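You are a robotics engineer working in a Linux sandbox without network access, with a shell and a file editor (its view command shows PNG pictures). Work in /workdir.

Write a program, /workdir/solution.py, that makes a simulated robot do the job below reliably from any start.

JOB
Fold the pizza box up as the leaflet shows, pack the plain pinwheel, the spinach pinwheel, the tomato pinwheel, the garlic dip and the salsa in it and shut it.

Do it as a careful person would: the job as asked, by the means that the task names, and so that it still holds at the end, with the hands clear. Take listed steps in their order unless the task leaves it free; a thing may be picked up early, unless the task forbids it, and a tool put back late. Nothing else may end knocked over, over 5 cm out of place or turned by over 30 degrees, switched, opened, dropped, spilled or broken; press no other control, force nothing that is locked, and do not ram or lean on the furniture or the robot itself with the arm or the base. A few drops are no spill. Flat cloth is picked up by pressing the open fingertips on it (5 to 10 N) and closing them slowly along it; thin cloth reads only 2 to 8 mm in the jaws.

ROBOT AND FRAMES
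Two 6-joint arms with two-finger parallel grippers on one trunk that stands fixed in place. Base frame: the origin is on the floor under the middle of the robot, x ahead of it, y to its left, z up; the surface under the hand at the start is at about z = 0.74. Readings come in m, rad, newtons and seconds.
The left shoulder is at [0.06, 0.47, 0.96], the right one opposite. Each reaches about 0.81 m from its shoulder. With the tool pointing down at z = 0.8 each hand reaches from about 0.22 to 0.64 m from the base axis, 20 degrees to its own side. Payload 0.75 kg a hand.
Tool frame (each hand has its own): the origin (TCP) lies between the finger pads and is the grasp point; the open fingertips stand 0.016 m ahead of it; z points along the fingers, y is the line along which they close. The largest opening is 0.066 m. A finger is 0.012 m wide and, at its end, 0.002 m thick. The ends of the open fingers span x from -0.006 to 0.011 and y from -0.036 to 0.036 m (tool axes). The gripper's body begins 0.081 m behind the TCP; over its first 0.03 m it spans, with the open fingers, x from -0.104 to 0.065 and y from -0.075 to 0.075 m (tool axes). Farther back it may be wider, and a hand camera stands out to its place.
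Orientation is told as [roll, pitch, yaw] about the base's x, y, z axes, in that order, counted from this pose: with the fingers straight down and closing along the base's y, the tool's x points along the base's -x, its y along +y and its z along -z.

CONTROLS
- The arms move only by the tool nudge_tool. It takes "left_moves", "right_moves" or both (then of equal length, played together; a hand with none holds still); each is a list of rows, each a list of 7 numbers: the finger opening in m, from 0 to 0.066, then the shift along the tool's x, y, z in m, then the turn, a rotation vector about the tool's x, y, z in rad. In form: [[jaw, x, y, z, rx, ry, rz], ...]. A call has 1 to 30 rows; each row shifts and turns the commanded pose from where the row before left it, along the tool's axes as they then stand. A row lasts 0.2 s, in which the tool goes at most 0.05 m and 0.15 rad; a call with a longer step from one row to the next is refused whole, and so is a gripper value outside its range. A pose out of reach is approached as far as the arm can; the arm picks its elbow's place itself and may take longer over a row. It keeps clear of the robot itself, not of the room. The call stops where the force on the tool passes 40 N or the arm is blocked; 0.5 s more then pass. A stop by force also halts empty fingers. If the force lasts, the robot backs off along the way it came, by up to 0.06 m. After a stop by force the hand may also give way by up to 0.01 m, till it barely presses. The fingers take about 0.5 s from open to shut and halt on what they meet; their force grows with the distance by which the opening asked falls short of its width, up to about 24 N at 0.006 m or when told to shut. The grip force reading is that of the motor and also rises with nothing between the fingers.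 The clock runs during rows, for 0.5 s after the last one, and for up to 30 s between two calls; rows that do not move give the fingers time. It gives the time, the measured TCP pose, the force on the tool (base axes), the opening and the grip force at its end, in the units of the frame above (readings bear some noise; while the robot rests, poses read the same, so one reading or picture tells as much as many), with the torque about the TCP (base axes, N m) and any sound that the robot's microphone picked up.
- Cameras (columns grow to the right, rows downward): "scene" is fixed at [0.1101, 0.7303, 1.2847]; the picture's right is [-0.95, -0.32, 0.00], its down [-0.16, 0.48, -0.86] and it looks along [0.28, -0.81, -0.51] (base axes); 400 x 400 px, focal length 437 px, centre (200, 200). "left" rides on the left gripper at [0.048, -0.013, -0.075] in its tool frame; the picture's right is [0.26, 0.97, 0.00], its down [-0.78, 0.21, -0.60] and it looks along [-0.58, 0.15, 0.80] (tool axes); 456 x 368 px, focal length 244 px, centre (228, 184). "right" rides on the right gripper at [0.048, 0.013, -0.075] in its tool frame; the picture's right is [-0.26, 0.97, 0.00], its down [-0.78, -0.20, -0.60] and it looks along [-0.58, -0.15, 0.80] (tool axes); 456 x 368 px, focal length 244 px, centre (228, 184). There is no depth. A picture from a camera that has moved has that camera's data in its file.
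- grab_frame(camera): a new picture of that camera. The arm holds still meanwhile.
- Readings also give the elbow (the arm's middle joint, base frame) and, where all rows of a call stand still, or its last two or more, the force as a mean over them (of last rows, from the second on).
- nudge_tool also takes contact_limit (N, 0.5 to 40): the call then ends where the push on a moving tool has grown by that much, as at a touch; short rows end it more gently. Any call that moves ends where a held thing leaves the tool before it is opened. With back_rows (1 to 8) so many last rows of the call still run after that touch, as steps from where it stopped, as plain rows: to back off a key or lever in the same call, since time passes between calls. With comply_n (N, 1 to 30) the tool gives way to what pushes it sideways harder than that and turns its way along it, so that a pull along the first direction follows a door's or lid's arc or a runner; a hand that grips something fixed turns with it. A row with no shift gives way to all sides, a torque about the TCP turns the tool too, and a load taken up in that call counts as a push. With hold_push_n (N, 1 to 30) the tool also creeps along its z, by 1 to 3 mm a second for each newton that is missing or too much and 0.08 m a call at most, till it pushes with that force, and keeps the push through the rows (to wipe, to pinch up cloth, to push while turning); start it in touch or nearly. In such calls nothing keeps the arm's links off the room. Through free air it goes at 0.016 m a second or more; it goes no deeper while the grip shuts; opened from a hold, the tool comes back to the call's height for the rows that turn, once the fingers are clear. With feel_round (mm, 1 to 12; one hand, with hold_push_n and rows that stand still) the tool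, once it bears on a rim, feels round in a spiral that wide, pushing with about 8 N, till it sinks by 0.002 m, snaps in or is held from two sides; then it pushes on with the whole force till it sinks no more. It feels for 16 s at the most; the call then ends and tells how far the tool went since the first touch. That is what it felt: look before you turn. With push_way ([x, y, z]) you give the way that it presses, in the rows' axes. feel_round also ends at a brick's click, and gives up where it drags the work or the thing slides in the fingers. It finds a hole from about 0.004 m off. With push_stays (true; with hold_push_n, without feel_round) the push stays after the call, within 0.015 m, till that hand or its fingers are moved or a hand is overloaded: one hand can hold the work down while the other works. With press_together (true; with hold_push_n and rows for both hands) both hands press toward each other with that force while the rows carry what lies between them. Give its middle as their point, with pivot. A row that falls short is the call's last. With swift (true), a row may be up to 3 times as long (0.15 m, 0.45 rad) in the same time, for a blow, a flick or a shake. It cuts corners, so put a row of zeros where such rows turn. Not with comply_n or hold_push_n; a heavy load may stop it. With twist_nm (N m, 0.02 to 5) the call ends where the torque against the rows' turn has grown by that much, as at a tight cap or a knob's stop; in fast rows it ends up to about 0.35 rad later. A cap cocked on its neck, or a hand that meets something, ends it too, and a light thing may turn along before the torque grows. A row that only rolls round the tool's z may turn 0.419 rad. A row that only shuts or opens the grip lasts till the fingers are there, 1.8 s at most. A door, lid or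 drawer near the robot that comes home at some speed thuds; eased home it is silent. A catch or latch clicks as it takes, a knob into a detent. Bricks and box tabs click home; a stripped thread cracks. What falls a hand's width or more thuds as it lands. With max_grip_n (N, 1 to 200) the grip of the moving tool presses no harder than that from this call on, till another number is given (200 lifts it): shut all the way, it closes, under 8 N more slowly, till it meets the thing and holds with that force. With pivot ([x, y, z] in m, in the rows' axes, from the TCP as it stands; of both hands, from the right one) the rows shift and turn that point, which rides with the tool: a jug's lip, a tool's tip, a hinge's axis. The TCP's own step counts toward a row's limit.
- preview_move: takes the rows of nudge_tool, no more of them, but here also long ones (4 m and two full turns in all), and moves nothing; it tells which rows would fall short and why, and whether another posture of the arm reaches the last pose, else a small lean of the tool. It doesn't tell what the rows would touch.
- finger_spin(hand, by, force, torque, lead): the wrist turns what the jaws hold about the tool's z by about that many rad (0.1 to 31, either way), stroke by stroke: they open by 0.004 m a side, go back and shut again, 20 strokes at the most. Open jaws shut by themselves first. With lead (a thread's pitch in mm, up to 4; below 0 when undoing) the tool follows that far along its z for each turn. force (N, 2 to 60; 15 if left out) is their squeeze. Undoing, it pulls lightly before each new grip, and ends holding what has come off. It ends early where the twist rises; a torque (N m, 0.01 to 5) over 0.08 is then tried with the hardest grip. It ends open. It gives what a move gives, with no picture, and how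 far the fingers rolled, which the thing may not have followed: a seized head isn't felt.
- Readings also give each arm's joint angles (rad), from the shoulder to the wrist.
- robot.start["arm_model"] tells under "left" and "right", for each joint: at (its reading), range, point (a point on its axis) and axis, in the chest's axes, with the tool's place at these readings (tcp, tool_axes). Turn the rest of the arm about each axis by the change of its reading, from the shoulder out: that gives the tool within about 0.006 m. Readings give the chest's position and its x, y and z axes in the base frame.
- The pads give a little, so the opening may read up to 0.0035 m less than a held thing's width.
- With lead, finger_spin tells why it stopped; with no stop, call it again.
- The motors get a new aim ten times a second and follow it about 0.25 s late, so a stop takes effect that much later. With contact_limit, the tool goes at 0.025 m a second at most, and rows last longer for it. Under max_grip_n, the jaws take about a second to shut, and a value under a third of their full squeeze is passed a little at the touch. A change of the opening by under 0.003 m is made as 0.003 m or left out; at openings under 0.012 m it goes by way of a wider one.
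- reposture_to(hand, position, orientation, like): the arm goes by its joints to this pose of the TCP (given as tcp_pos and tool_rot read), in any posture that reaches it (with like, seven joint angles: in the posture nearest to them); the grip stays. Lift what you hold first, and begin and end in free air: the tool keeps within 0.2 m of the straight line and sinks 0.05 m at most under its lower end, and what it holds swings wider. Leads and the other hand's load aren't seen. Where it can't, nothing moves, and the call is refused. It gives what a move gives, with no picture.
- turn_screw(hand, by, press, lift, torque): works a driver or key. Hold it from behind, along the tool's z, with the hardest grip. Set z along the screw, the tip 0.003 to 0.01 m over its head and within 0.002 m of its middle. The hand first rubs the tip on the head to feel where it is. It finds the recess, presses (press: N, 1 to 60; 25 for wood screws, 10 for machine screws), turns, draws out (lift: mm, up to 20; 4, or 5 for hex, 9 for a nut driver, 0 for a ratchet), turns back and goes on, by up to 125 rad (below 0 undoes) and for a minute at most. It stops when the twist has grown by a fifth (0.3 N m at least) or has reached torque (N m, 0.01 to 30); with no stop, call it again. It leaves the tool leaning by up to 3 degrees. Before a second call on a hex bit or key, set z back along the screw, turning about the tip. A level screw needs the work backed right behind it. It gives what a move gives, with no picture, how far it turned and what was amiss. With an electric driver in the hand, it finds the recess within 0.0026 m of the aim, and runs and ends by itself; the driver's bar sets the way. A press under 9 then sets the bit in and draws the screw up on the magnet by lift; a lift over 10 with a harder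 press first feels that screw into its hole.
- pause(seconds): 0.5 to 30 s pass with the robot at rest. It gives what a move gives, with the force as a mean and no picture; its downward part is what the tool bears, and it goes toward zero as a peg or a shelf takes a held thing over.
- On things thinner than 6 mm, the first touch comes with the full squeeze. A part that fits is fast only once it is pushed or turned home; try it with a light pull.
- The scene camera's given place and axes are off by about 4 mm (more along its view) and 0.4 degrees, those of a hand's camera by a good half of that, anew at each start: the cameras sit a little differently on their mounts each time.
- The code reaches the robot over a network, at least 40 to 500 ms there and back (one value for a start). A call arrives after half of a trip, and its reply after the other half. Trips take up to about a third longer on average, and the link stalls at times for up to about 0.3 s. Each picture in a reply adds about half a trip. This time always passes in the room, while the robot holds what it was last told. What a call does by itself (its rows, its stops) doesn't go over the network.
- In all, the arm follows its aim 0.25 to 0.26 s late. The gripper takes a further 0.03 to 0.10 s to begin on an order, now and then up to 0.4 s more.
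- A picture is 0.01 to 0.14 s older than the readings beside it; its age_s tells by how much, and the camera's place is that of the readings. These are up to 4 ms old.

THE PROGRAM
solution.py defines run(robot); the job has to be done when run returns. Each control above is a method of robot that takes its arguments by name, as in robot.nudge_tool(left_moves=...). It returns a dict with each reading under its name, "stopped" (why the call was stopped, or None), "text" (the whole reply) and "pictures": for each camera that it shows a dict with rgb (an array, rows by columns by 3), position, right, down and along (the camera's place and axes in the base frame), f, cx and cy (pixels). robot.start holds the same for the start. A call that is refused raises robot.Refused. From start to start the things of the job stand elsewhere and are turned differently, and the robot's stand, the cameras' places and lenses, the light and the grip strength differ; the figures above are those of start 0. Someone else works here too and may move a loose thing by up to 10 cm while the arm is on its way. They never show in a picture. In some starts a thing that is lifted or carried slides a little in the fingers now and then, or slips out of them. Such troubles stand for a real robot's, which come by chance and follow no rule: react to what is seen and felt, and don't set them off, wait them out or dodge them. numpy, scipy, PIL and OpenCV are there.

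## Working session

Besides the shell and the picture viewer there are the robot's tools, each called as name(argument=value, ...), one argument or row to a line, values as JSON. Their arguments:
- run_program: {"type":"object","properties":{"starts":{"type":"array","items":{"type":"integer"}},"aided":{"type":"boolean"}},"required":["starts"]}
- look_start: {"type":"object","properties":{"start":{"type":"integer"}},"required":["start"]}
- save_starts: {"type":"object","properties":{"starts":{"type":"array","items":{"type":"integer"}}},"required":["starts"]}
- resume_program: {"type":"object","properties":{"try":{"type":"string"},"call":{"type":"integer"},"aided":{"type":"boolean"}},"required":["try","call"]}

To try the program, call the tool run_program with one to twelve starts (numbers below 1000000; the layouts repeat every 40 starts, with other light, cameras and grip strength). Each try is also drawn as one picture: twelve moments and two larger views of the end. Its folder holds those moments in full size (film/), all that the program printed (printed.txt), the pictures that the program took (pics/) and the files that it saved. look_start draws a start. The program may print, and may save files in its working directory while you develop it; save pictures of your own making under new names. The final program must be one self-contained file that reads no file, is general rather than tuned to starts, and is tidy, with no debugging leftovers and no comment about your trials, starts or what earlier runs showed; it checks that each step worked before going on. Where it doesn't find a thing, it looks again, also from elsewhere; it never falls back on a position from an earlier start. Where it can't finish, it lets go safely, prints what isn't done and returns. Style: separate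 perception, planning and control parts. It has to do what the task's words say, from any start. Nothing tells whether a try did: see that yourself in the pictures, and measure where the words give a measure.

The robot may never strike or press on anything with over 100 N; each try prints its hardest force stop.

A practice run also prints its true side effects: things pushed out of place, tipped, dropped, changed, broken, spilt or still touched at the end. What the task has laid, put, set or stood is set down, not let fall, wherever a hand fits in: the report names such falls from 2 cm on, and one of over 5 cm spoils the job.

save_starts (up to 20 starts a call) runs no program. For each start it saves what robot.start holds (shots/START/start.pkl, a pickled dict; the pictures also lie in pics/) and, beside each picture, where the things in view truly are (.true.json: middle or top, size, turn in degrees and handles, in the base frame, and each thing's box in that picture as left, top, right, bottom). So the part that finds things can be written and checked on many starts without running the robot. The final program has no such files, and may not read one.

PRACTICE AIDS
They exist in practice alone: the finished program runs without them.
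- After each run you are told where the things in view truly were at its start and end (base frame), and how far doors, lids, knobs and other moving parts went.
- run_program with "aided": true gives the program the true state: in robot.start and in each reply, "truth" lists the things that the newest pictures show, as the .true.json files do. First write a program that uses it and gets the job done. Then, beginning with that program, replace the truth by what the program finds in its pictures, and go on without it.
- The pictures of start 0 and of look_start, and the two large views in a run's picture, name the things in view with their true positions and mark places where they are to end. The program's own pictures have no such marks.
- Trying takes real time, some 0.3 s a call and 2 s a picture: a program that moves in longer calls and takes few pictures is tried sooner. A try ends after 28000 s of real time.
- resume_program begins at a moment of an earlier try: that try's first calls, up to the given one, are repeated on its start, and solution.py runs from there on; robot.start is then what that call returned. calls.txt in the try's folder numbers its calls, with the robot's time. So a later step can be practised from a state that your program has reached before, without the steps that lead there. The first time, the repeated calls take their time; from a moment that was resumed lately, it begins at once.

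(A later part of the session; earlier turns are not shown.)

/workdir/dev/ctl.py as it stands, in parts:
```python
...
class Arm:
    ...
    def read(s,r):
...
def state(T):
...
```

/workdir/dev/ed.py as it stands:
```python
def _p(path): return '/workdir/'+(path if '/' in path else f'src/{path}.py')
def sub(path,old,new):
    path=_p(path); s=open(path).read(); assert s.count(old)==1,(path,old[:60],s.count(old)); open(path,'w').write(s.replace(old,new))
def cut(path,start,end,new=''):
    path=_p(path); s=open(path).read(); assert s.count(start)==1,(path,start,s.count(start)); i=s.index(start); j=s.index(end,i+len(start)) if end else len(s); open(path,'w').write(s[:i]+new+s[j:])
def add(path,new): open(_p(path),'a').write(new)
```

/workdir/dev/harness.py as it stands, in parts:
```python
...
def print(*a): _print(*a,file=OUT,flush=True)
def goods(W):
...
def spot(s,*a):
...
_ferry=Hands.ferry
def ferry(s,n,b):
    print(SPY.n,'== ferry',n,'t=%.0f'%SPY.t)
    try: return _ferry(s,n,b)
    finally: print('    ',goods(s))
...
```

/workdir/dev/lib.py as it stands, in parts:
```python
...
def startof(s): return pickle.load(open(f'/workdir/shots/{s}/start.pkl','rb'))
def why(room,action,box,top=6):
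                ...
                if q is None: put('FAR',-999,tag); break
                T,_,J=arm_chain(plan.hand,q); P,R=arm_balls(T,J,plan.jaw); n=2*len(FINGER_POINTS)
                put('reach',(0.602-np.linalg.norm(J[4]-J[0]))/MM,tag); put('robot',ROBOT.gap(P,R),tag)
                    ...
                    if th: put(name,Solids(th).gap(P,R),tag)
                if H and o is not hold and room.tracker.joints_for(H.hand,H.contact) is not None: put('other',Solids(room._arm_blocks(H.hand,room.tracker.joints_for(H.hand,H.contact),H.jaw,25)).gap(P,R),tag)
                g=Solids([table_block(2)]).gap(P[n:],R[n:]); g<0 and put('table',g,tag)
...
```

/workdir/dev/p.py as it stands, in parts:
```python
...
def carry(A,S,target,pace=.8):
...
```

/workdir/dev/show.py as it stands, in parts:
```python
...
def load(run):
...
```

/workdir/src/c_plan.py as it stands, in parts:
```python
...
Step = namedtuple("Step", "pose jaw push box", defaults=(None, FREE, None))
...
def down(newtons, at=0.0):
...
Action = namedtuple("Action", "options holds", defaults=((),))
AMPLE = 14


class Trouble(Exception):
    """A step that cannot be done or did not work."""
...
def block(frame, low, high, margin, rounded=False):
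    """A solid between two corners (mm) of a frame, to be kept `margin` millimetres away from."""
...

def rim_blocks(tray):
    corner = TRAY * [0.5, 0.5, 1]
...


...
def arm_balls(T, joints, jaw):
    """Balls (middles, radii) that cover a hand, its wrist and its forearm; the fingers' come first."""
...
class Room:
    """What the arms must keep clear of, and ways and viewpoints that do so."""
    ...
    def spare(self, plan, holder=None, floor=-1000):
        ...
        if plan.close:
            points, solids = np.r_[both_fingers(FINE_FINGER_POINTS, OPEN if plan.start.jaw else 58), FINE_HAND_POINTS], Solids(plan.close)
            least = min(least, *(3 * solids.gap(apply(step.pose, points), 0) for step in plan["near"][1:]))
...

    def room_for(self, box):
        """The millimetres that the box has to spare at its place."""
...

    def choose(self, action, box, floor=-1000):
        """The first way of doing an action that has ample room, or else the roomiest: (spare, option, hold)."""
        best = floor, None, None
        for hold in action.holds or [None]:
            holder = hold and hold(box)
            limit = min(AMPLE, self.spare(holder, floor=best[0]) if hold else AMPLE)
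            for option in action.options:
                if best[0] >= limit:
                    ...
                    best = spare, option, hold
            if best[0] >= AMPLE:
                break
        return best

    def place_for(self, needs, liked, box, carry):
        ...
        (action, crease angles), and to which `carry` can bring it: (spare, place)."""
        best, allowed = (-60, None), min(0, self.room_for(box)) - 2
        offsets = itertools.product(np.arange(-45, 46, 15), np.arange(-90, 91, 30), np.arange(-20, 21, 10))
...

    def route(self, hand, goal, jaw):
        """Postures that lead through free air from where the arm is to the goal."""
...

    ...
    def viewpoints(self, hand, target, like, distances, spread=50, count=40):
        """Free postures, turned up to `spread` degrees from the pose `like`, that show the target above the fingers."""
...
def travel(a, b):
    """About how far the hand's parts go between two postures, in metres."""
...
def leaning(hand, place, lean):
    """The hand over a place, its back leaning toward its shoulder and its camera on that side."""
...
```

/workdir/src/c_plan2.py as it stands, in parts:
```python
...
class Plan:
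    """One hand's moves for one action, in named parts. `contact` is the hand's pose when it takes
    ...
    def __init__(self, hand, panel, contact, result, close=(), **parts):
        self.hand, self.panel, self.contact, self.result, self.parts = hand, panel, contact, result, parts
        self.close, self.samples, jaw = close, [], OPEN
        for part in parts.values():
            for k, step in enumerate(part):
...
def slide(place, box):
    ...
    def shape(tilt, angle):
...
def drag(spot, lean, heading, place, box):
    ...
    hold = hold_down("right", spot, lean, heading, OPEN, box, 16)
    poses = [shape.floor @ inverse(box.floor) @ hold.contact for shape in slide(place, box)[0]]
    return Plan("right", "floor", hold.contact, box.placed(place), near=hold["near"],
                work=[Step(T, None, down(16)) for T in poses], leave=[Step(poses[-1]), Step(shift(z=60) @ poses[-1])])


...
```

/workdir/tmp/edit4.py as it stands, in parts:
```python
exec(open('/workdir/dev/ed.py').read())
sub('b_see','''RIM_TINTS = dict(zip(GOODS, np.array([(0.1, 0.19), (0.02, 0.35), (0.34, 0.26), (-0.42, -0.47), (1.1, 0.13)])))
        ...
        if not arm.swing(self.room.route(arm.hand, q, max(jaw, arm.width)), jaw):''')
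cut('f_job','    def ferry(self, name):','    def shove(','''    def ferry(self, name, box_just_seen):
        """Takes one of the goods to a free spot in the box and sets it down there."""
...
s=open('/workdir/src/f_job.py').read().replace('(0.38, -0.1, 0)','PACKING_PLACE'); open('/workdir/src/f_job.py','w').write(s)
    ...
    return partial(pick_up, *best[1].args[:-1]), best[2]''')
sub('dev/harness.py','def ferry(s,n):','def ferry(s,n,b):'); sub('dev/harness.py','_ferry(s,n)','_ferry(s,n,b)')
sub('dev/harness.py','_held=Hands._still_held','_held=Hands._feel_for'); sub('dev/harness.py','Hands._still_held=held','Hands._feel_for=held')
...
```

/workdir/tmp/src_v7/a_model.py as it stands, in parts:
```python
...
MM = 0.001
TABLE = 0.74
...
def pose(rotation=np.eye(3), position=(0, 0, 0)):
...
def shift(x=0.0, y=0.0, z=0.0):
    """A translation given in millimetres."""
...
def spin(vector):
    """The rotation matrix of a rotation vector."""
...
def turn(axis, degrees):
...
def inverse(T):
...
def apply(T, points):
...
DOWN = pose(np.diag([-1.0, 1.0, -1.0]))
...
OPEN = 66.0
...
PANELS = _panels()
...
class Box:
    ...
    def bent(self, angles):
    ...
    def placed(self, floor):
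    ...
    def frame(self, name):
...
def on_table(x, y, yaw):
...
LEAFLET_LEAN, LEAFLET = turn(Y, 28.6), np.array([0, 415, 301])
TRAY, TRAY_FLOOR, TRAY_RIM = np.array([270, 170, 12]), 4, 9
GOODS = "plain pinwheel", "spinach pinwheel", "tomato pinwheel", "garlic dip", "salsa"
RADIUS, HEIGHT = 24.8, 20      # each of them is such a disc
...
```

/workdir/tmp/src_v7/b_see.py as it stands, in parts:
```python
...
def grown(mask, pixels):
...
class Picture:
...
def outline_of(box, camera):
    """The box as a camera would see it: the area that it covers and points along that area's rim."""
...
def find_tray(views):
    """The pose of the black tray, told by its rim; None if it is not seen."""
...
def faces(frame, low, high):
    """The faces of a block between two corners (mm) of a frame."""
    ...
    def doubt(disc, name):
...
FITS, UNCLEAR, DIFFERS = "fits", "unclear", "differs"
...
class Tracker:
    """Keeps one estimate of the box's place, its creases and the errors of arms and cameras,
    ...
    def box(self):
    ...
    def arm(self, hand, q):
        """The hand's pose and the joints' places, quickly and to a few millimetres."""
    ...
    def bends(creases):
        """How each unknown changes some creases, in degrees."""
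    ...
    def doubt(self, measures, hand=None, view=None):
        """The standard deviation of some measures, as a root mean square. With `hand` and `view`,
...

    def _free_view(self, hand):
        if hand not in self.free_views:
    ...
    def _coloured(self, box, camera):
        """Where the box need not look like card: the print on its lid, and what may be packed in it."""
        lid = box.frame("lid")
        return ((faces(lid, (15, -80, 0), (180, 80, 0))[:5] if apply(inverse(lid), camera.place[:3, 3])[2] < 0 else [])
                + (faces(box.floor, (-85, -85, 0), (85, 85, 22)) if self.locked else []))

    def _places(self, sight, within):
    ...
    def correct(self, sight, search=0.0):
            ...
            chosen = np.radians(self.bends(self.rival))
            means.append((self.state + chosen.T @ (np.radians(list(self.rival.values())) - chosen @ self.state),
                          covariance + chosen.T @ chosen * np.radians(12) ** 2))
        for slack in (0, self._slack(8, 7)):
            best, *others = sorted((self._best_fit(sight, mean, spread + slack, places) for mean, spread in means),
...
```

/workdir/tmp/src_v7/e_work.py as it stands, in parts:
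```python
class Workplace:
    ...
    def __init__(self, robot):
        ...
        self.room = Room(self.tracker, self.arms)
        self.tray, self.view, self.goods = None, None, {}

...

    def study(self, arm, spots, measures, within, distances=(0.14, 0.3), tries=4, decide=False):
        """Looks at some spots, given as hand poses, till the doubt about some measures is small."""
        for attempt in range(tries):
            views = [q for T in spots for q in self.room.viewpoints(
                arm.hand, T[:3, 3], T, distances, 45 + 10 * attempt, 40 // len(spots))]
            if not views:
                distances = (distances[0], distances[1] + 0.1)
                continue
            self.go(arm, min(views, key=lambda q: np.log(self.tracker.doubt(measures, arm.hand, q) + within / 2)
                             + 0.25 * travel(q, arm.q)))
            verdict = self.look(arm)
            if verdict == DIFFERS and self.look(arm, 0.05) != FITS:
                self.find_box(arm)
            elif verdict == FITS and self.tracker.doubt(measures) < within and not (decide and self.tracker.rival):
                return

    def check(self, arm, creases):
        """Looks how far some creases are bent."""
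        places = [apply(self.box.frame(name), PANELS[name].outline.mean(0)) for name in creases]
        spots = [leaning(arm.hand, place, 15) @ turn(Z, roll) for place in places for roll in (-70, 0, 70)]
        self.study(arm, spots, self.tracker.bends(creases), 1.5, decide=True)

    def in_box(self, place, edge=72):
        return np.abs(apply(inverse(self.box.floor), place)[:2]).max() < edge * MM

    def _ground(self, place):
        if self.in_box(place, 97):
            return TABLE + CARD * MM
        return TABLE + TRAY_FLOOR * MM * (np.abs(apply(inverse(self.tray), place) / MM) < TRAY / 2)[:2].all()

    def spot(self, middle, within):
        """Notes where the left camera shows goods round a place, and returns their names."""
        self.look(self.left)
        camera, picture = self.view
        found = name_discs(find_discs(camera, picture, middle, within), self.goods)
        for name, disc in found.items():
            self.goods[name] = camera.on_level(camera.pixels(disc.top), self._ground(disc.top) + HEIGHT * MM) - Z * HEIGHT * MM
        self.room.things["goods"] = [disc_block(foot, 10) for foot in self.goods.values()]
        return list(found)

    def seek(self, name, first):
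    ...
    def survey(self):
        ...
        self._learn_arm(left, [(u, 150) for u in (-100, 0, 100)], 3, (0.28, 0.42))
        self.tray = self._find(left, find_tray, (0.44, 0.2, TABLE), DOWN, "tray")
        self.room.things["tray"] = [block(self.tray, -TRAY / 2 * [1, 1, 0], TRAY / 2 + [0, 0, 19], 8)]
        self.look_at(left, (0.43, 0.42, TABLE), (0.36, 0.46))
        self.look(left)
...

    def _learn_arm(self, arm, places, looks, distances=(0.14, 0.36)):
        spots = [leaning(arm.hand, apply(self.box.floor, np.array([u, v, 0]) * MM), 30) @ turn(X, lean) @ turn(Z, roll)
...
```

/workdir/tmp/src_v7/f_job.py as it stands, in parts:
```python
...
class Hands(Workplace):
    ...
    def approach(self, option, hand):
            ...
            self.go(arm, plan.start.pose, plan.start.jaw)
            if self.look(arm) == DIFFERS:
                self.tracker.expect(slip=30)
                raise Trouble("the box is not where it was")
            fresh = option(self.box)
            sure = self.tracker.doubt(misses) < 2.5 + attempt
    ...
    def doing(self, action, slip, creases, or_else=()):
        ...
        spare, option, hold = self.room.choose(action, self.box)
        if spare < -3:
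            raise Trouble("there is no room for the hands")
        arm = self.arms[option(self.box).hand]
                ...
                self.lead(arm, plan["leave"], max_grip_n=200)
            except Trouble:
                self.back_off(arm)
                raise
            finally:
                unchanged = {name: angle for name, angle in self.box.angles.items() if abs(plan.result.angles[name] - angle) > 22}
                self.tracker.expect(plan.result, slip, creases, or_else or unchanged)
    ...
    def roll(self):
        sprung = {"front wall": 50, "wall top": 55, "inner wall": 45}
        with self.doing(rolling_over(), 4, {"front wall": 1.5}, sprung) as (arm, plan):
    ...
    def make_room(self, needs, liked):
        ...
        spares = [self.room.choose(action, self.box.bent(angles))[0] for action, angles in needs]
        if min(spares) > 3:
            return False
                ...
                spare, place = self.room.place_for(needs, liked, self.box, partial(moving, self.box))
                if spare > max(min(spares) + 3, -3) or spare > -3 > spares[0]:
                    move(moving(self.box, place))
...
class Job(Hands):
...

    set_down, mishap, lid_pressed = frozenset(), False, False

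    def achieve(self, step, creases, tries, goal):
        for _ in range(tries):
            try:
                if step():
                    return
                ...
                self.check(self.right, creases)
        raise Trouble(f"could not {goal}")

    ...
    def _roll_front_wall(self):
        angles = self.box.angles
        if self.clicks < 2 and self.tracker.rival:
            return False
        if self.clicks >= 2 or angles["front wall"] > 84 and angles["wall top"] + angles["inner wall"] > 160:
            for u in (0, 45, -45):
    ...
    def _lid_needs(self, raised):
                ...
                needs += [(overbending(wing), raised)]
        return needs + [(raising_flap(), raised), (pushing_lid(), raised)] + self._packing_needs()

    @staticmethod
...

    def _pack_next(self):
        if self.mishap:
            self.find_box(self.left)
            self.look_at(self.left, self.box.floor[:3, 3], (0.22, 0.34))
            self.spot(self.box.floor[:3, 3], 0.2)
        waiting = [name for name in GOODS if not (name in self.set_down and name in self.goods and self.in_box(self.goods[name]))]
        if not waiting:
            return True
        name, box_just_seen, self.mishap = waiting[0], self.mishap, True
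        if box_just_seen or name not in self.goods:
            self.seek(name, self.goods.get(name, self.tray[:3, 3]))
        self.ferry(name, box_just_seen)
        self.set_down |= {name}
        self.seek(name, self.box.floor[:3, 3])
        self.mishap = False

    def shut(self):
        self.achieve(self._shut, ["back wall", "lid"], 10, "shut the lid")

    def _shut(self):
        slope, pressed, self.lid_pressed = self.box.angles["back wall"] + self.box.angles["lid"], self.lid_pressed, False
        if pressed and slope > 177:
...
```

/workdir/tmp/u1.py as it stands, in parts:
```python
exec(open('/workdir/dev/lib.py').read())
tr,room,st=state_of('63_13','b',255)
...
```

```bash
cd /workdir && python3 - <<'E'
exec(open('/workdir/dev/ed.py').read())
sub('c_plan2','''        self.close, self.samples, jaw = close, [], OPEN
''','''        self.close, self.samples = close, []
        jaw = max(step.jaw or 0 for part in parts.values() for step in part)
''')
sub('c_plan','OPEN if plan.start.jaw else 58','plan.start.jaw')
# the moving box keeps clear as well
sub('c_plan','''    def choose(self, action, box, floor=-1000):
        """The first way of doing an action that has ample room, or else the roomiest: (spare, option, hold)."""
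        best = floor, None, None
        for hold in action.holds or [None]:
            holder = hold and hold(box)
            limit = min(AMPLE, self.spare(holder, floor=best[0]) if hold else AMPLE)
''','''    def _room_on_way(self, plan, box):
        """The millimetres that the box has to spare while it is moved, if that is too little and less than it has now."""
        least = min((self.room_for(step.box) for step in plan.samples if step.box), default=AMPLE)
        return least if least < min(0, self.room_for(box)) - 2 else AMPLE

    def choose(self, action, box, floor=-1000):
        """The first way of doing an action that has ample room, or else the roomiest: (spare, option, hold)."""
        best, most = (floor, None, None), self._room_on_way(action.options[0](box), box)
        for hold in action.holds or [None]:
            holder = hold and hold(box)
            limit = min(most, self.spare(holder, floor=best[0])) if hold else most
''')
sub('c_plan','''            if best[0] >= AMPLE:
                break
        return best
''','''            if best[0] >= most:
                break
        return best
''')
cut('c_plan','''        best, allowed = (-60, None)''','''    def route(self''','''        def distance(offset):
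            return np.linalg.norm(np.multiply(offset, (1, 0.7, 2.5)))

        best = -60, None
        for offset in sorted(itertools.product(range(-45, 46, 15), range(-80, 81, 20), range(-15, 16, 5)), key=distance):
            if best[0] >= max(ENOUGH + 1 - distance(offset) / 40, AMPLE - distance(offset) / 4):
                break
            place = on_table(liked[0] + offset[0] * MM, liked[1] + offset[1] * MM, np.radians(liked[2] + offset[2]))
            spare = min(AMPLE, self.room_for(box.placed(place)) + AMPLE / 2)
            for need in list(needs) if spare > best[0] else ():
                spare = min(spare, self.choose(need[0], box.bent(need[1]).placed(place), best[0] + 1)[0])
                if spare <= best[0] + 1:
                    needs, spare = [need] + [other for other in needs if other is not need], best[0]
                    break
            if spare > best[0]:
                way = self.choose(carry(place), box, max(best[0] - AMPLE / 2, TOO_TIGHT))
                if way[1]:
                    best = max(best, (min(spare, way[0] + AMPLE / 2), place), key=lambda pair: pair[0])
        return best

''')
sub('c_plan','AMPLE = 14\n','AMPLE, ENOUGH, TOO_TIGHT = 14, 3, -3     # millimetres to spare, beyond the margins of things\n')
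sub('c_plan2','''    poses = [shape.floor @ inverse(box.floor) @ hold.contact for shape in slide(place, box)[0]]
    return Plan("right", "floor", hold.contact, box.placed(place), near=hold["near"],
                work=[Step(T, None, down(16)) for T in poses], leave=[Step(poses[-1]), Step(shift(z=60) @ poses[-1])])
''','''    work = [Step(shape.floor @ inverse(box.floor) @ hold.contact, None, down(16), shape) for shape in slide(place, box)[0]]
    return Plan("right", "floor", hold.contact, box.placed(place), near=hold["near"], work=work,
                leave=[Step(work[-1].pose), Step(shift(z=60) @ work[-1].pose)])
''')
# tracker
sub('b_see','''        """Where the box need not look like card: the print on its lid, and what may be packed in it."""
        lid = box.frame("lid")
        return ((faces(lid, (15, -80, 0), (180, 80, 0))[:5] if apply(inverse(lid), camera.place[:3, 3])[2] < 0 else [])
                + (faces(box.floor, (-85, -85, 0), (85, 85, 22)) if self.locked else []))
''','''        """Where the box need not look like card: its slots, the print on its lid, and what may be packed in it."""
        lid = box.frame("lid")
        return (faces(box.floor, (-76, 86, -2), (76, 102, 2))
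                + (faces(lid, (15, -80, 0), (180, 80, 0)) if apply(inverse(lid), camera.place[:3, 3])[2] < 0 else [])
                + (faces(box.floor, (-85, -85, 0), (85, 85, 22)) if self.locked else []))
''')
sub('b_see','''    def _free_view(self, hand):''','''    def contrast(self, hand, view):
        """How many pixels of a picture taken with those joint angles would tell the estimate from its rival."""
        camera = self.camera(hand, view)
        one, other = (outline_of(box, camera).drawn for box in (self.box, self.box.bent(self.rival)))
        return self._free_view(hand)[grown(one ^ other, -2)].sum()

    def _free_view(self, hand):''')
sub('b_see','''            means.append((self.state + chosen.T @ (np.radians(list(self.rival.values())) - chosen @ self.state),
                          covariance + chosen.T @ chosen * np.radians(12) ** 2))
''','''            change = np.radians(list(self.rival.values())) - chosen @ self.state
            means.append((self.state + chosen.T @ change,
                          covariance + chosen.T * np.clip(0.35 * np.abs(change), 0.2, 0.35) ** 2 @ chosen))
''')
cut('e_work','''    def study(self''','''    def in_box(self''','''    def study(self, arm, spots, measures, within, distances=(0.14, 0.3), tries=4, decide=False):
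        """Looks at some spots, given as hand poses, till the doubt about some measures is small; to `decide`,
        also till the estimate has no rival. Tells whether the box has been seen to be as estimated."""
        tracker, seen = self.tracker, False

        def drawback(q):
            telling = np.log(tracker.contrast(arm.hand, q) + 200) if decide and tracker.rival else 0
            return np.log(tracker.doubt(measures, arm.hand, q) + within / 2) + 0.25 * travel(q, arm.q) - telling / 2

        for attempt in range(tries):
            views = [q for T in spots for q in self.room.viewpoints(
                arm.hand, T[:3, 3], T, distances, 45 + 10 * attempt, 40 // len(spots))]
            if not views:
                distances = (distances[0], distances[1] + 0.1)
                continue
            self.go(arm, min(views, key=drawback))
            verdict = self.look(arm)
            if verdict == DIFFERS and self.look(arm, 0.05) != FITS:
                self.find_box(arm)
            seen |= verdict != UNCLEAR
            if verdict == FITS and tracker.doubt(measures) < within and not (decide and tracker.rival):
                break
        return seen

    def check(self, arm, creases):
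        """Looks how far some creases are bent."""
        creases = list({**dict.fromkeys(creases), **self.tracker.rival})
        places = [apply(self.box.frame(name), PANELS[name].outline.mean(0)) for name in creases]
        spots = [leaning(arm.hand, place, 15) @ turn(Z, roll) for place in places for roll in (-70, 0, 70)]
        if not self.study(arm, spots, self.tracker.bends(creases), 1.5, tries=5, decide=True):
            raise Trouble("the box is not clearly seen")
        self.tracker.rival = {}

    def box_is_elsewhere(self, arm):
        """Looks whether the box has left its place. An alarm that has just proved false is not raised again."""
        last, self.alarm = self.alarm, self.box.floor[:3, 3] if self.look(arm) == DIFFERS else None
        if self.alarm is None or last is not None and np.linalg.norm(last - self.alarm) < 0.008:
            return False
        self.tracker.expect(slip=30)
        return True

''')
sub('e_work','self.tray, self.view, self.goods = None, None, {}','self.tray, self.view, self.alarm, self.goods = None, None, None, {}')
sub('e_work','''        self.room.things["tray"] = [block(self.tray, -TRAY / 2 * [1, 1, 0], TRAY / 2 + [0, 0, 19], 8)]
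''','''        self.room.things["tray"] = tray_blocks(self.tray)
''')
sub('c_plan','''def rim_blocks(tray):''','''def tray_blocks(tray):
    """The tray, and the space over it where the goods may lie."""
    corner, inner = TRAY * [0.5, 0.5, 1], TRAY * [0.5, 0.5, 0] + [-15, -15, TRAY_FLOOR + HEIGHT]
    return [block(tray, high * [-1, -1, 0], high, 8) for high in (corner, inner)]


def rim_blocks(tray):''')
sub('f_job','''            if self.look(arm) == DIFFERS:
                self.tracker.expect(slip=30)
                raise Trouble("the box is not where it was")
''','''            if self.box_is_elsewhere(arm):
                raise Trouble("the box is not where it was")
''')
sub('f_job','if spare < -3:\n            raise','if spare < TOO_TIGHT:\n            raise')
sub('f_job','''            except Trouble:
                self.back_off(arm)
                raise
''','''            except Trouble:
                slip = max(slip, 15)
                self.back_off(arm)
                raise
''')
sub('f_job','''        if min(spares) > 3:''','''        if min(spares) > ENOUGH:''')
sub('f_job','if spare > max(min(spares) + 3, -3) or spare > -3 > spares[0]:','if spare > max(min(spares) + 3, TOO_TIGHT) or spare > TOO_TIGHT > spares[0]:')
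cut('f_job','''        for _ in range(tries):
            try:
                if step():''','''        raise Trouble(f"could not {goal}")''','''        for attempt in range(tries):
            try:
                if attempt and creases:
                    self.check(self.right, creases)
                if step():
                    return
            except Trouble as trouble:
                print(f"{goal}: {trouble}; trying again")
''')
sub('f_job','''        if self.clicks < 2 and self.tracker.rival:
            return False
''','')
sub('f_job','sprung = {"front wall": 50, "wall top": 55, "inner wall": 45}','sprung = {"front wall": 55, "wall top": 40, "inner wall": 25}')
E
grep -n "alarm\|box_just_seen" src/*.py | cut -c1-150
```

```text
src/e_work.py:12:        self.tray, self.view, self.alarm, self.goods = None, None, None, {}
src/e_work.py:94:        """Looks whether the box has left its place. An alarm that has just proved false is not raised again."""
src/e_work.py:95:        last, self.alarm = self.alarm, self.box.floor[:3, 3] if self.look(arm) == DIFFERS else None
src/e_work.py:96:        if self.alarm is None or last is not None and np.linalg.norm(last - self.alarm) < 0.008:
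src/f_job.py:154:    def ferry(self, name, box_just_seen):
src/f_job.py:168:            if self.look(arm) == DIFFERS and not box_just_seen:
src/f_job.py:359:        name, box_just_seen, self.mishap = waiting[0], self.mishap, True
src/f_job.py:360:        if box_just_seen or name not in self.goods:
src/f_job.py:362:        self.ferry(name, box_just_seen)
```

```bash
cd /workdir && python3 - <<'E'
exec(open('/workdir/dev/ed.py').read())
sub('e_work','self.tray, self.view, self.alarm, self.goods = None, None, None, {}','self.tray, self.view, self.alarms, self.goods = None, None, {}, {}')
cut('e_work','''        last, self.alarm = self.alarm''','''    def in_box(self''','''        last = self.alarms.pop(arm.hand, None)
        if self.look(arm) != DIFFERS or last is not None and np.linalg.norm(last - self.box.floor[:3, 3]) < 0.008:
            return False
        self.alarms[arm.hand] = self.box.floor[:3, 3]
        self.tracker.expect(slip=30)
        return True

''')
sub('e_work','''        self.tray = self._find(left, find_tray, (0.44, 0.2, TABLE), DOWN, "tray")
        self.room.things["tray"] = tray_blocks(self.tray)
''','''        self.find_tray((0.44, 0.2, TABLE))
''')
sub('e_work','''    def _learn_arm(self''','''    def find_tray(self, near):
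        self.tray = self._find(self.left, find_tray, near, DOWN, "tray")
        self.room.things["tray"] = tray_blocks(self.tray)

    def _learn_arm(self''')
sub('f_job','def ferry(self, name, box_just_seen):','def ferry(self, name):')
sub('f_job','if self.look(arm) == DIFFERS and not box_just_seen:','if self.box_is_elsewhere(arm):')
cut('f_job','''    def _pack_next(self):''','''    def shut(self):''','''    def _pack_next(self):
        if not self.in_order:
            with suppress(Trouble):
                self.find_tray(self.tray[:3, 3])
            self.spot(self.tray[:3, 3], 0.2)
        if not self.in_order and self.tried:
            self.find_box(self.left)
            self.look_at(self.left, self.box.floor[:3, 3], (0.22, 0.34))
            self.spot(self.box.floor[:3, 3], 0.2)
        waiting = [name for name in GOODS if not (name in self.tried and name in self.goods and self.in_box(self.goods[name]))]
        if not waiting:
            return True
        name, self.in_order = waiting[0], False
        if name in self.tried or name not in self.goods:
            self.seek(name, self.goods.get(name, self.tray[:3, 3]))
        self.tried |= {name}
        self.ferry(name)
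        self.seek(name, self.box.floor[:3, 3])
        self.in_order = True

''')
sub('f_job','set_down, mishap, lid_pressed = frozenset(), False, False','tried, in_order, lid_pressed = frozenset(), False, False')
sub('dev/harness.py','''def ferry(s,n,b):''','''def ferry(s,n):''')
sub('dev/harness.py','_ferry(s,n,b)','_ferry(s,n)')
sub('dev/lib.py','arm_balls(T,J,plan.jaw)','arm_balls(T,J,step.jaw or plan.start.jaw)')
sub('dev/lib.py','H.jaw,25','H.start.jaw,25')
E
cat > dev/sim.py <<'E'
# offline walk through the job with ideal execution: sim.py layout [seed]
exec(open('/workdir/dev/lib.py').read())
LEAF=pickle.load(open('/workdir/tmp/leaf.pkl','rb'))
class Sim(Job):
    clicks=0
    def __init__(s,k,seed=0):
        st=startof(k); tr=s.tracker=Tracker(st); L=LEAF[k]; t=L[1]; b=t['pizza box']; s.rng=np.random.default_rng(seed); s.seed=seed
        tr.state[:3]=*b['centre'][:2],np.radians((b['yaw']+360)%360-180)
        room=s.room=Room(tr,{}); del room.things['unseen']
        room.things['leaflet']=[block(on_table(*L[0])@LEAFLET_LEAN,-LEAFLET/2*[0,1,0],LEAFLET*[0,.5,1]+[150,0,0],14)]
        y=t['black serving tray']; s.tray=on_table(*y['centre'][:2],np.radians(y['yaw']+(90 if y['size'][0]<y['size'][1] else 0))); s.t=t
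        room.things['tray']=tray_blocks(s.tray); s.out=[]; s.right=s.left=None
    def check(s,*a): s.tracker.rival={}
    def act(s,action,tag):
        sp,o,h=s.room.choose(action,s.box)
        if sp<TOO_TIGHT: s.out.append('!'+tag); raise Trouble('no room '+tag)
        p=o(s.box); r=p.result
        if tag=='mv': s.out.append(place(r.floor)+('%.0f'%sp if sp<8 else ''))
        elif sp<8: s.out.append('%s:%.0f'%(tag,sp))
        j=s.rng.normal(0,1,3)*[.004,.005,.025]*(3 if 'front ear' in tag else 1)*bool(s.seed)
        s.tracker.expect(r.placed(pose(position=(*j[:2],0))@r.floor@pose(spin(Z*j[2]))))
    def lift(s,n): s.act(lifting(n),'lift '+n); s.tracker.expect(s.box.bent({n:s.box.angles[n]+3}))
    def squeeze(s,n): s.act(squeezing(n),'sq')
    def handle(s,a,creases,*r):
        s.act(a,'mv' if not creases else list(creases)[0])
        if creases and 'side' in list(creases)[0] and s.box.angles[list(creases)[0]]>70: s.tracker.expect(s.box.bent({list(creases)[0]:83,list(creases)[1]:-2}))
    def shove(s,a): s.out.append('drag'); s.act(a,'mv')
    def tip_forward(s): s.act(tipping_forward(),'tip')
    def roll(s): s.act(rolling_over(),'roll'); s.clicks=2
    def push_lid(s): s.act(pushing_lid(),'push')
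    def push_lid_shut(s): s.act(pushing_lid(True),'shut')
    def press(s,*a): s.act(a[0],'press'); return 0
    def pack(s): s.achieve(lambda: not s.make_room(s._packing_needs(), PACKING_PLACE), ["back wall"], 5, "make room for packing")
def one(a):
    global print
    k,seed=a; W=Sim(k,seed); t=time.time(); print=lambda *a:0; W.out.append(place(W.box.floor))
    try:
        for n,f in zip('abcdefgh',[W.raise_sides,partial(W.turn_ears_in,'front'),W.roll_front_wall,partial(W.turn_ears_in,'back'),W.raise_lid_flaps,W.raise_back_wall,W.pack,W.shut]):
            W.out.append(n.upper()); f()
    except Trouble as e: W.out.append('FAIL')
    return '%d/%d %s %.0fs'%(k,seed,' '.join(W.out),time.time()-t)
if __name__=='__main__':
    import multiprocessing as mp
    ks=[int(k) for k in sys.argv[1].split(',')] if sys.argv[1]!='all' else range(20)
    with mp.Pool() as P:
        for l in P.imap(one,[(k,int(s)) for k in ks for s in sys.argv[2:] or [0]]): print(l,flush=True)
E
nproc; OMP_NUM_THREADS=1 OPENBLAS_NUM_THREADS=1 timeout 570 python3 dev/sim.py all
```

```text
2
```

```bash
cd /workdir && cat > tmp/u2.py <<'E'
__name__='x'
exec(open('/workdir/dev/sim.py').read())
import cProfile,pstats,signal
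W=Sim(0)
def h(*a): raise KeyboardInterrupt
signal.signal(signal.SIGALRM,h); signal.alarm(40)
pr=cProfile.Profile(); pr.enable()
try:
    for f in [W.raise_sides,partial(W.turn_ears_in,'front'),W.roll_front_wall,partial(W.turn_ears_in,'back'),W.raise_lid_flaps,W.raise_back_wall,W.pack,W.shut]: t=time.time(); f(); print(W.out,round(time.time()-t,1))
except KeyboardInterrupt: print(W.out)
pr.disable(); pstats.Stats(pr).sort_stats('cumtime').print_stats(16)
E
OMP_NUM_THREADS=1 OPENBLAS_NUM_THREADS=1 timeout 100 python3 tmp/u2.py 2>&1 | cut -c1-160 | tail -32
```

```text
['[390 -200 0]'] 1.1
['[390 -200 0]', '[360 -220 -5]'] 0.5
['[390 -200 0]', '[360 -220 -5]', '[380 -150 -0]'] 1.4
['[390 -200 0]', '[360 -220 -5]', '[380 -150 -0]'] 1.8
['[390 -200 0]', '[360 -220 -5]', '[380 -150 -0]']
         29104766 function calls (28690890 primitive calls) in 39.977 seconds

   Ordered by: cumulative time
   List reduced from 250 to 16 due to restriction <16>

   ncalls  tottime  percall  cumtime  percall filename:lineno(function)
      153    0.156    0.001   39.935    0.261 <string>:1052(choose)
        8    0.000    0.000   39.911    4.989 <string>:2150(achieve)
       20    0.001    0.000   38.692    1.935 <string>:2128(make_room)
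        1    0.000    0.000   35.097   35.097 <string>:2218(raise_lid_flaps)
        1    0.000    0.000   35.097   35.097 <string>:2237(_raise_lid)
        4    0.002    0.000   33.676    8.419 <string>:1068(place_for)
     2720    0.241    0.000   33.036    0.012 <string>:1021(spare)
    22644    0.149    0.000   13.353    0.001 <string>:1014(gap)
    68140    3.292    0.000    9.931    0.000 <string>:937(gap)
   993856    6.669    0.000    6.669    0.000 {method 'reduce' of 'numpy.ufunc' objects}
    16375    0.543    0.000    6.382    0.000 <string>:981(box_blocks)
    65420    0.383    0.000    6.135    0.000 <string>:974(arm_balls)
  1140212    0.520    0.000    5.819    0.000 <string>:39(spin)
    92474    2.031    0.000    5.302    0.000 <string>:89(arm_chain)
     1875    0.081    0.000    5.181    0.003 <string>:1345(lid_push)
  1140212    5.135    0.000    5.135    0.000 {Rodrigues}
```

```bash
cd /workdir && cat > tmp/u2.py <<'E'
__name__='x'
exec(open('/workdir/dev/sim.py').read())
W=Sim(0)
for f in [W.raise_sides,partial(W.turn_ears_in,'front'),W.roll_front_wall,partial(W.turn_ears_in,'back')]: f()
B=W.box; print(place(B.floor),{k:round(v) for k,v in B.angles.items() if abs(v)>3})
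for P in (B.floor,on_table(*PACKING_PLACE)):
  for a,ang in [(tipping_back(), {})] + W._lid_needs({"back wall": 28}):
    b=B.bent(ang).placed(P); t=time.time(); print(a.options[0].func.__name__,'%.0f %.0f %.2fs'%(W.room.choose(a,b)[0],W.room._room_on_way(a.options[0](b),b),time.time()-t),end=' | ')
  print()
E
OMP_NUM_THREADS=1 OPENBLAS_NUM_THREADS=1 timeout 100 python3 tmp/u2.py 2>&1 | cut -c1-400 | tail -32
```

```text
[380 -150 0] {'front wall': 90, 'wall top': 86, 'inner wall': 94, 'far side': 90, 'far front ear': 90, 'far back ear': 85, 'near side': 90, 'near front ear': 90, 'near back ear': 85}
handling 14 14 0.05s | handling 14 14 0.07s | handling 14 14 0.04s | handling 14 14 0.10s | handling 14 14 0.04s | handling 14 14 0.29s | lid_push -2 14 0.87s | set_down -32 14 0.02s | set_down 14 14 0.04s | lid_push 14 14 0.06s | 
handling 14 14 0.04s | handling 14 14 0.05s | handling 14 14 0.04s | handling 14 14 0.07s | handling 14 14 0.02s | handling 14 14 0.29s | lid_push -2 14 0.80s | set_down 14 14 0.06s | set_down 14 14 0.06s | lid_push 14 14 0.06s | 
```

```bash
cd /workdir && cat >> tmp/u2.py <<'E'
b=B.bent({'back wall':28}).placed(on_table(*PACKING_PLACE))
why(W.room,pushing_lid(),b,3)
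p=pushing_lid().options[0](b); print([round(s.jaw) for s in p.samples],[round(W.room.spare(o(b))) for o in pushing_lid().options])
H=pushing_lid().holds[0](b); print([round(W.room.spare(o(b),H)) for o in pushing_lid().options])
for bw in (22,25,28,31): print(bw,W.room.choose(pushing_lid(),b.bent({'back wall':bw}))[0],W.room.choose(pushing_lid(),b.bent({'back wall':bw,'flap':83,'far wing':84,'near wing':84}))[0])
E
OMP_NUM_THREADS=1 OPENBLAS_NUM_THREADS=1 timeout 100 python3 tmp/u2.py 2>&1 | cut -c1-200 | tail -n +4
```

```text
    HOLD ['left', (0, 10, 1.3), 32, 100, 66.0] box=-2@n2
    [False, -30, 0] box=-2@b4
    [False, 0, 0] box=-2@b4
[50, 50, 50, 50, 50, 50, 50, 50, 50, 50, 50, 50] [-2, -2, -2, -18, -35, -2, -2, -2, -2]
[-2, -2, -2, -18, -35, -2, -2, -2, -2]
22 -0.4942007953369718 14
25 -1.3743353704085466 14
28 -1.5370349310514075 14
31 -0.8658834846261964 14
```

```bash
cd /workdir && python3 - <<'E'
exec(open('/workdir/dev/ed.py').read())
sub('f_job','''        return needs + [(raising_flap(), raised), (pushing_lid(), raised)] + self._packing_needs()
''','''        wings_up = {**raised, "far wing": 84, "near wing": 84}
        return needs + [(raising_flap(), wings_up), (pushing_lid(), {**wings_up, "flap": 84})] + self._packing_needs()
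''')
E
OMP_NUM_THREADS=1 OPENBLAS_NUM_THREADS=1 timeout 570 python3 dev/sim.py all
```

```text
0/0 [331 -102 5] A [390 -200 0] B [360 -220 -5] C [380 -150 -0] D E [375 -100 0] F G H 10s
1/0 [378 -132 -1] A [390 -200 -0] B [360 -220 -5] C [380 -150 -0] D E [375 -100 0] F G H 10s
2/0 [357 -82 7] A drag [390 -200 0] B [360 -220 -5] C [380 -150 -0] D E [375 -100 0] F G H 10s
3/0 [381 -163 11] A [390 -220 5] lift far back ear:5 lift far side:5 sq:5 B [360 -220 -5] C [350 -170 -0] roll:7 D E [375 -100 0] F G H 16s
4/0 [362 -12 1] A drag [390 -200 0] B [360 -220 -5] C [380 -150 -0] D E [375 -100 0] F G H 10s
5/0 [441 -214 17] A [350 -200 0]5 B near front ear:8 C [380 -150 0] D E [375 -100 0] F G H 11s
6/0 [291 -165 -20] A [390 -200 0] B [360 -220 -5] C [365 -170 -5] D [375 -100 -0] E F G H 15s
7/0 [391 -166 9] A B [360 -220 -5] C [380 -150 -0] D E [375 -100 0] F G H 10s
8/0 [406 -125 -3] A [350 -200 0]5 B near front ear:8 C [380 -150 0] D E [375 -100 0] F G H 10s
9/0 [393 -234 -16] A [390 -200 0] B [360 -220 -5] C [380 -150 -0] D E [375 -100 0] F G H 13s
10/0 [335 -123 11] A [390 -200 -0] B [360 -220 -5] C [380 -150 -0] D E [375 -100 0] F G H 11s
11/0 [368 -121 1] A [390 -200 0] B [360 -220 -5] C [380 -170 -5] D [375 -100 -0] E F G H 13s
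12/0 [426 -175 -7] A lift far back ear:7 B [360 -220 -5] C [380 -150 -0] D E [375 -100 0] F G H 11s
13/0 [446 -238 30] A near side:6 [350 -220 0]5 B near front ear:8 C [380 -170 0] roll:4 D [375 -120 0] E F G H 121s
14/0 [361 -160 2] A [390 -200 0] B [360 -220 -5] C [380 -150 -0] D E [375 -100 0] F G H 13s
15/0 [397 -186 5] A B [360 -220 -5] C [380 -150 -0] D E [375 -100 0] F G H 10s
16/0 [352 -83 1] A drag [350 -200 0] [390 -200 0] B [360 -220 -5] C [380 -150 -0] D E [375 -100 0] F G H 11s
17/0 [364 -60 -23] A [390 -200 -0] B [360 -220 -5] C [380 -150 -0] D E [375 -100 0] F G H 11s
18/0 [433 -258 -1] A B [360 -220 -5] C [380 -170 -0] roll:4 D [375 -120 0] E F G H 119s
19/0 [352 -148 -11] A [390 -200 0] B [360 -220 -5] C [380 -170 -5] D [375 -100 -0] E F G H 13s
```

```bash
cd /workdir && python3 dev/mk.py h5 && (OMP_NUM_THREADS=1 OPENBLAS_NUM_THREADS=1 nohup python3 dev/sim.py all 1 2 > tmp/sim1.txt 2>&1 &)
```

```text
(no output)
```

run_program(
  starts=[41,45,13,56,3,4,6,8,9,10,18,19],
  aided=true,
)

```text
start 41: the program ran to its end; ended at 1526 s after 590 calls; force stops 1, the hardest at 40 N; side effects: none; picture: runs/064_start41/film.png
truly, at the start (base frame, m): pizza box middle [0.378, -0.132, 0.741], turned 179.0 degrees; plain pinwheel middle [0.498, 0.265, 0.754], turned -84.0 degrees; pizza box inside top [0.378, -0.134, 0.743], turned 179.0 degrees; spinach pinwheel middle [0.413, 0.257, 0.754], turned -14.0 degrees; tomato pinwheel middle [0.328, 0.249, 0.754], turned 56.0 degrees; garlic dip middle [0.466, 0.18, 0.754], turned 96.0 degrees; salsa middle [0.376, 0.171, 0.754], turned 96.0 degrees; pizza box right front ear middle [0.26, -0.002, 0.741], turned to -0.0 degrees (shut 90.0, open 0.0); pizza box right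 side middle [0.257, -0.129, 0.741], turned to 0.0 degrees (shut 90.0, open 0.0); pizza box front wall middle [0.381, -0.006, 0.741], turned to -0.0 degrees (shut 90.0, open 0.0); black serving tray middle [0.417, 0.216, 0.746], turned 96.0 degrees; pizza box wall top middle [0.381, 0.022, 0.741], turned to -0.0 degrees (shut 90.0, open 0.0); pizza box inner wall middle [0.382, 0.049, 0.741], turned to 0.0 degrees (shut 90.0, open 0.0); pizza box right back ear middle [0.254, -0.255, 0.741], turned to 0.0 degrees (shut 90.0, open 0.0); small orange t-shirt middle [0.422, 0.468, 0.772], its own corners (two of the hem, then the upper outer ends) [[0.501, 0.473, 0.741], [0.429, 0.465, 0.741], [0.373, 0.567, 0.741], [0.477, 0.391, 0.741]], the middle of its top edge [0.338, 0.491, 0.745], 20% lying open; pizza box left front ear middle [0.502, -0.007, 0.741], turned to -0.0 degrees (shut 90.0, open 0.0)
truly, at the end (base frame, m): pizza box middle [0.375, -0.1, 0.741], turned -179.0 degrees; plain pinwheel middle [0.411, -0.13, 0.753], turned 168.0 degrees; pizza box inside top [0.375, -0.101, 0.743], turned -179.0 degrees; spinach pinwheel middle [0.333, -0.139, 0.753], turned -148.0 degrees; tomato pinwheel middle [0.37, -0.096, 0.753], turned -67.0 degrees; garlic dip middle [0.41, -0.052, 0.753], turned 71.0 degrees; salsa middle [0.333, -0.052, 0.753], turned 76.0 degrees; small orange t-shirt middle [0.422, 0.468, 0.772], its own corners (two of the hem, then the upper outer ends) [[0.501, 0.473, 0.741], [0.429, 0.465, 0.741], [0.373, 0.567, 0.741], [0.477, 0.391, 0.741]], the middle of its top edge [0.338, 0.491, 0.745], 20% lying open; pizza box right back ear middle [0.307, -0.199, 0.766], turned to 89.5 degrees (shut 90.0, open 0.0)
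truly, parts that move: pizza box right front ear turns from 90 (shut) to 0 (open) degrees: -0 at the start, -15.1 to 146.6 on the way, 89.6 at the end; pizza box right side turns from 90 (shut) to 0 (open) degrees: 0 at the start, -0.1 to 143.2 on the way, 89.6 at the end; pizza box front wall turns from 90 (shut) to 0 (open) degrees: -0 at the start, -0 to 92.4 on the way, 89.4 at the end; pizza box wall top turns from 90 (shut) to 0 (open) degrees: -0 at the start, -0 to 94.3 on the way, 90.6 at the end; pizza box inner wall turns from 90 (shut) to 0 (open) degrees: 0 at the start, 0 to 106 on the way, 88.5 at the end; pizza box right back ear turns from 90 (shut) to 0 (open) degrees: 0 at the start, -17.8 to 142.6 on the way, 89.5 at the end; pizza box left front ear turns from 90 (shut) to 0 (open) degrees: -0 at the start, -17.6 to 146.7 on the way, 89.6 at the end; pizza box back wall turns from 90 (shut) to 0 (open) degrees: -0 at the start, -2.9 to 90.5 on the way, 88.9 at the end

start 45: the program ran to its end; ended at 1405 s after 591 calls; force stops 0; side effects: none; picture: runs/064_start45/film.png
truly, at the start (base frame, m): pizza box middle [0.441, -0.214, 0.741], turned -163.0 degrees; plain pinwheel middle [0.486, 0.132, 0.754], turned 80.0 degrees; pizza box inside top [0.442, -0.216, 0.743], turned -163.0 degrees; spinach pinwheel middle [0.57, 0.118, 0.754], turned 150.0 degrees; tomato pinwheel middle [0.654, 0.104, 0.754], turned -140.0 degrees; garlic dip middle [0.539, 0.207, 0.754], turned -100.0 degrees; salsa middle [0.628, 0.191, 0.754], turned -100.0 degrees; pizza box right front ear middle [0.288, -0.127, 0.741], turned to -0.0 degrees (shut 90.0, open 0.0); pizza box inner wall middle [0.389, -0.04, 0.741], turned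 to 0.0 degrees (shut 90.0, open 0.0); pizza box wall top middle [0.397, -0.067, 0.741], turned to -0.0 degrees (shut 90.0, open 0.0); pizza box front wall middle [0.405, -0.093, 0.741], turned to -0.0 degrees (shut 90.0, open 0.0); pizza box right side middle [0.325, -0.249, 0.741], turned to 0.0 degrees (shut 90.0, open 0.0); pizza box left front ear middle [0.52, -0.057, 0.741], turned to -0.0 degrees (shut 90.0, open 0.0); small orange t-shirt middle [0.522, 0.418, 0.772], its own corners (two of the hem, then the upper outer ends) [[0.601, 0.423, 0.741], [0.529, 0.415, 0.741], [0.473, 0.517, 0.741], [0.577, 0.341, 0.741]], the middle of its top edge [0.438, 0.441, 0.745], 20% lying open; pizza box right back ear middle [0.362, -0.369, 0.741], turned to 0.0 degrees (shut 90.0, open 0.0); pizza box left side middle [0.557, -0.179, 0.741], turned to 0.0 degrees (shut 90.0, open 0.0)
truly, at the end (base frame, m): pizza box middle [0.373, -0.102, 0.741], turned -175.0 degrees; plain pinwheel middle [0.412, -0.133, 0.753], turned -22.0 degrees; pizza box inside top [0.373, -0.103, 0.743], turned -175.0 degrees; spinach pinwheel middle [0.332, -0.142, 0.753], turned 118.0 degrees; tomato pinwheel middle [0.364, -0.097, 0.753], turned -168.0 degrees; garlic dip middle [0.404, -0.052, 0.753], turned 131.0 degrees; salsa middle [0.325, -0.058, 0.753], turned -114.0 degrees; small orange t-shirt middle [0.522, 0.418, 0.772], its own corners (two of the hem, then the upper outer ends) [[0.601, 0.423, 0.741], [0.529, 0.415, 0.741], [0.473, 0.517, 0.741], [0.577, 0.341, 0.741]], the middle of its top edge [0.438, 0.441, 0.745], 20% lying open; pizza box right back ear middle [0.313, -0.206, 0.766], turned to 89.7 degrees (shut 90.0, open 0.0)
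truly, parts that move: pizza box right front ear turns from 90 (shut) to 0 (open) degrees: -0 at the start, -14.9 to 145.6 on the way, 89.6 at the end; pizza box inner wall turns from 90 (shut) to 0 (open) degrees: 0 at the start, 0 to 109.1 on the way, 100.8 at the end; pizza box wall top turns from 90 (shut) to 0 (open) degrees: -0 at the start, -0 to 95.9 on the way, 78.2 at the end; pizza box front wall turns from 90 (shut) to 0 (open) degrees: -0 at the start, -0 to 92.3 on the way, 89.6 at the end; pizza box right side turns from 90 (shut) to 0 (open) degrees: 0 at the start, -0.1 to 143.1 on the way, 89.4 at the end; pizza box left front ear turns from 90 (shut) to 0 (open) degrees: -0 at the start, -18.6 to 147.1 on the way, 89.6 at the end; pizza box right back ear turns from 90 (shut) to 0 (open) degrees: 0 at the start, -17.9 to 145.6 on the way, 89.7 at the end; pizza box left side turns from 90 (shut) to 0 (open) degrees: 0 at the start, -0.3 to 144.3 on the way, 89.4 at the end

start 13: the program ran to its end; ended at 991 s after 408 calls; force stops 2, the hardest at 47 N; side effects: pizza box inner is still touched; picture: runs/064_start13/film.png
truly, at the start (base frame, m): pizza box middle [0.446, -0.238, 0.741], turned -150.0 degrees; plain pinwheel middle [0.308, 0.061, 0.754], turned 82.0 degrees; pizza box inside top [0.447, -0.24, 0.743], turned -150.0 degrees; spinach pinwheel middle [0.392, 0.049, 0.754], turned 152.0 degrees; tomato pinwheel middle [0.476, 0.037, 0.754], turned -138.0 degrees; garlic dip middle [0.359, 0.137, 0.754], turned -98.0 degrees; salsa middle [0.448, 0.124, 0.754], turned -98.0 degrees; pizza box right side middle [0.341, -0.298, 0.741], turned to 0.0 degrees (shut 90.0, open 0.0); pizza box right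 front ear middle [0.278, -0.188, 0.741], turned to -0.0 degrees (shut 90.0, open 0.0); pizza box front wall middle [0.384, -0.129, 0.741], turned to -0.0 degrees (shut 90.0, open 0.0); pizza box wall top middle [0.37, -0.104, 0.741], turned to -0.0 degrees (shut 90.0, open 0.0); pizza box inner wall middle [0.356, -0.081, 0.741], turned to 0.0 degrees (shut 90.0, open 0.0); black serving tray middle [0.398, 0.09, 0.746], turned -98.0 degrees; pizza box right back ear middle [0.404, -0.407, 0.741], turned to 0.0 degrees (shut 90.0, open 0.0); pizza box back wall middle [0.509, -0.348, 0.741], turned to -0.0 degrees (shut 90.0, open 0.0); pizza box left side middle [0.551, -0.178, 0.741], turned to 0.0 degrees (shut 90.0, open 0.0)
truly, at the end (base frame, m): pizza box middle [0.384, -0.158, 0.741], turned 178.0 degrees; plain pinwheel middle [0.305, 0.092, 0.754], turned 89.0 degrees; pizza box inside top [0.383, -0.16, 0.743], turned 178.0 degrees; spinach pinwheel middle [0.39, 0.089, 0.754], turned 159.0 degrees; tomato pinwheel middle [0.475, 0.087, 0.754], turned -132.0 degrees; garlic dip middle [0.347, 0.172, 0.754], turned -91.0 degrees; salsa middle [0.437, 0.17, 0.754], turned -92.0 degrees; pizza box inner wall middle [0.387, -0.061, 0.791], turned to 54.7 degrees (shut 90.0, open 0.0); pizza box wall top middle [0.388, -0.035, 0.787], turned to 62.5 degrees (shut 90.0, open 0.0); pizza box right front ear middle [0.319, -0.057, 0.767], turned to 88.3 degrees (shut 90.0, open 0.0); pizza box front wall middle [0.387, -0.045, 0.763], turned to 60.5 degrees (shut 90.0, open 0.0); pizza box left side middle [0.48, -0.162, 0.766], turned to 88.9 degrees (shut 90.0, open 0.0); pizza box left front ear middle [0.454, -0.062, 0.767], turned to 88.3 degrees (shut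 90.0, open 0.0); pizza box left back ear middle [0.478, -0.287, 0.766], turned to -2.6 degrees (shut 90.0, open 0.0); pizza box back wall middle [0.379, -0.285, 0.742], turned to 0.0 degrees (shut 90.0, open 0.0); pizza box right side middle [0.287, -0.155, 0.766], turned to 88.9 degrees (shut 90.0, open 0.0)
truly, parts that move: pizza box right side turns from 90 (shut) to 0 (open) degrees: 0 at the start, -0.1 to 143.7 on the way, 88.9 at the end; pizza box right front ear turns from 90 (shut) to 0 (open) degrees: -0 at the start, -17.2 to 145.8 on the way, 88.3 at the end; pizza box front wall turns from 90 (shut) to 0 (open) degrees: -0 at the start, -0 to 92.8 on the way, 60.5 at the end; pizza box wall top turns from 90 (shut) to 0 (open) degrees: -0 at the start, -0 to 97.3 on the way, 62.5 at the end; pizza box inner wall turns from 90 (shut) to 0 (open) degrees: 0 at the start, 0 to 106.6 on the way, 54.7 at the end; pizza box right back ear turns from 90 (shut) to 0 (open) degrees: 0 at the start, -19 to 46.9 on the way, -2.6 at the end; pizza box back wall turns from 90 (shut) to 0 (open) degrees: -0 at the start, -8.2 to 0.4 on the way, 0 at the end; pizza box left side turns from 90 (shut) to 0 (open) degrees: 0 at the start, 0 to 144.4 on the way, 88.9 at the end

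start 56: the program ran to its end; ended at 1083 s after 421 calls; force stops 0; side effects: none; picture: runs/064_start56/film.png
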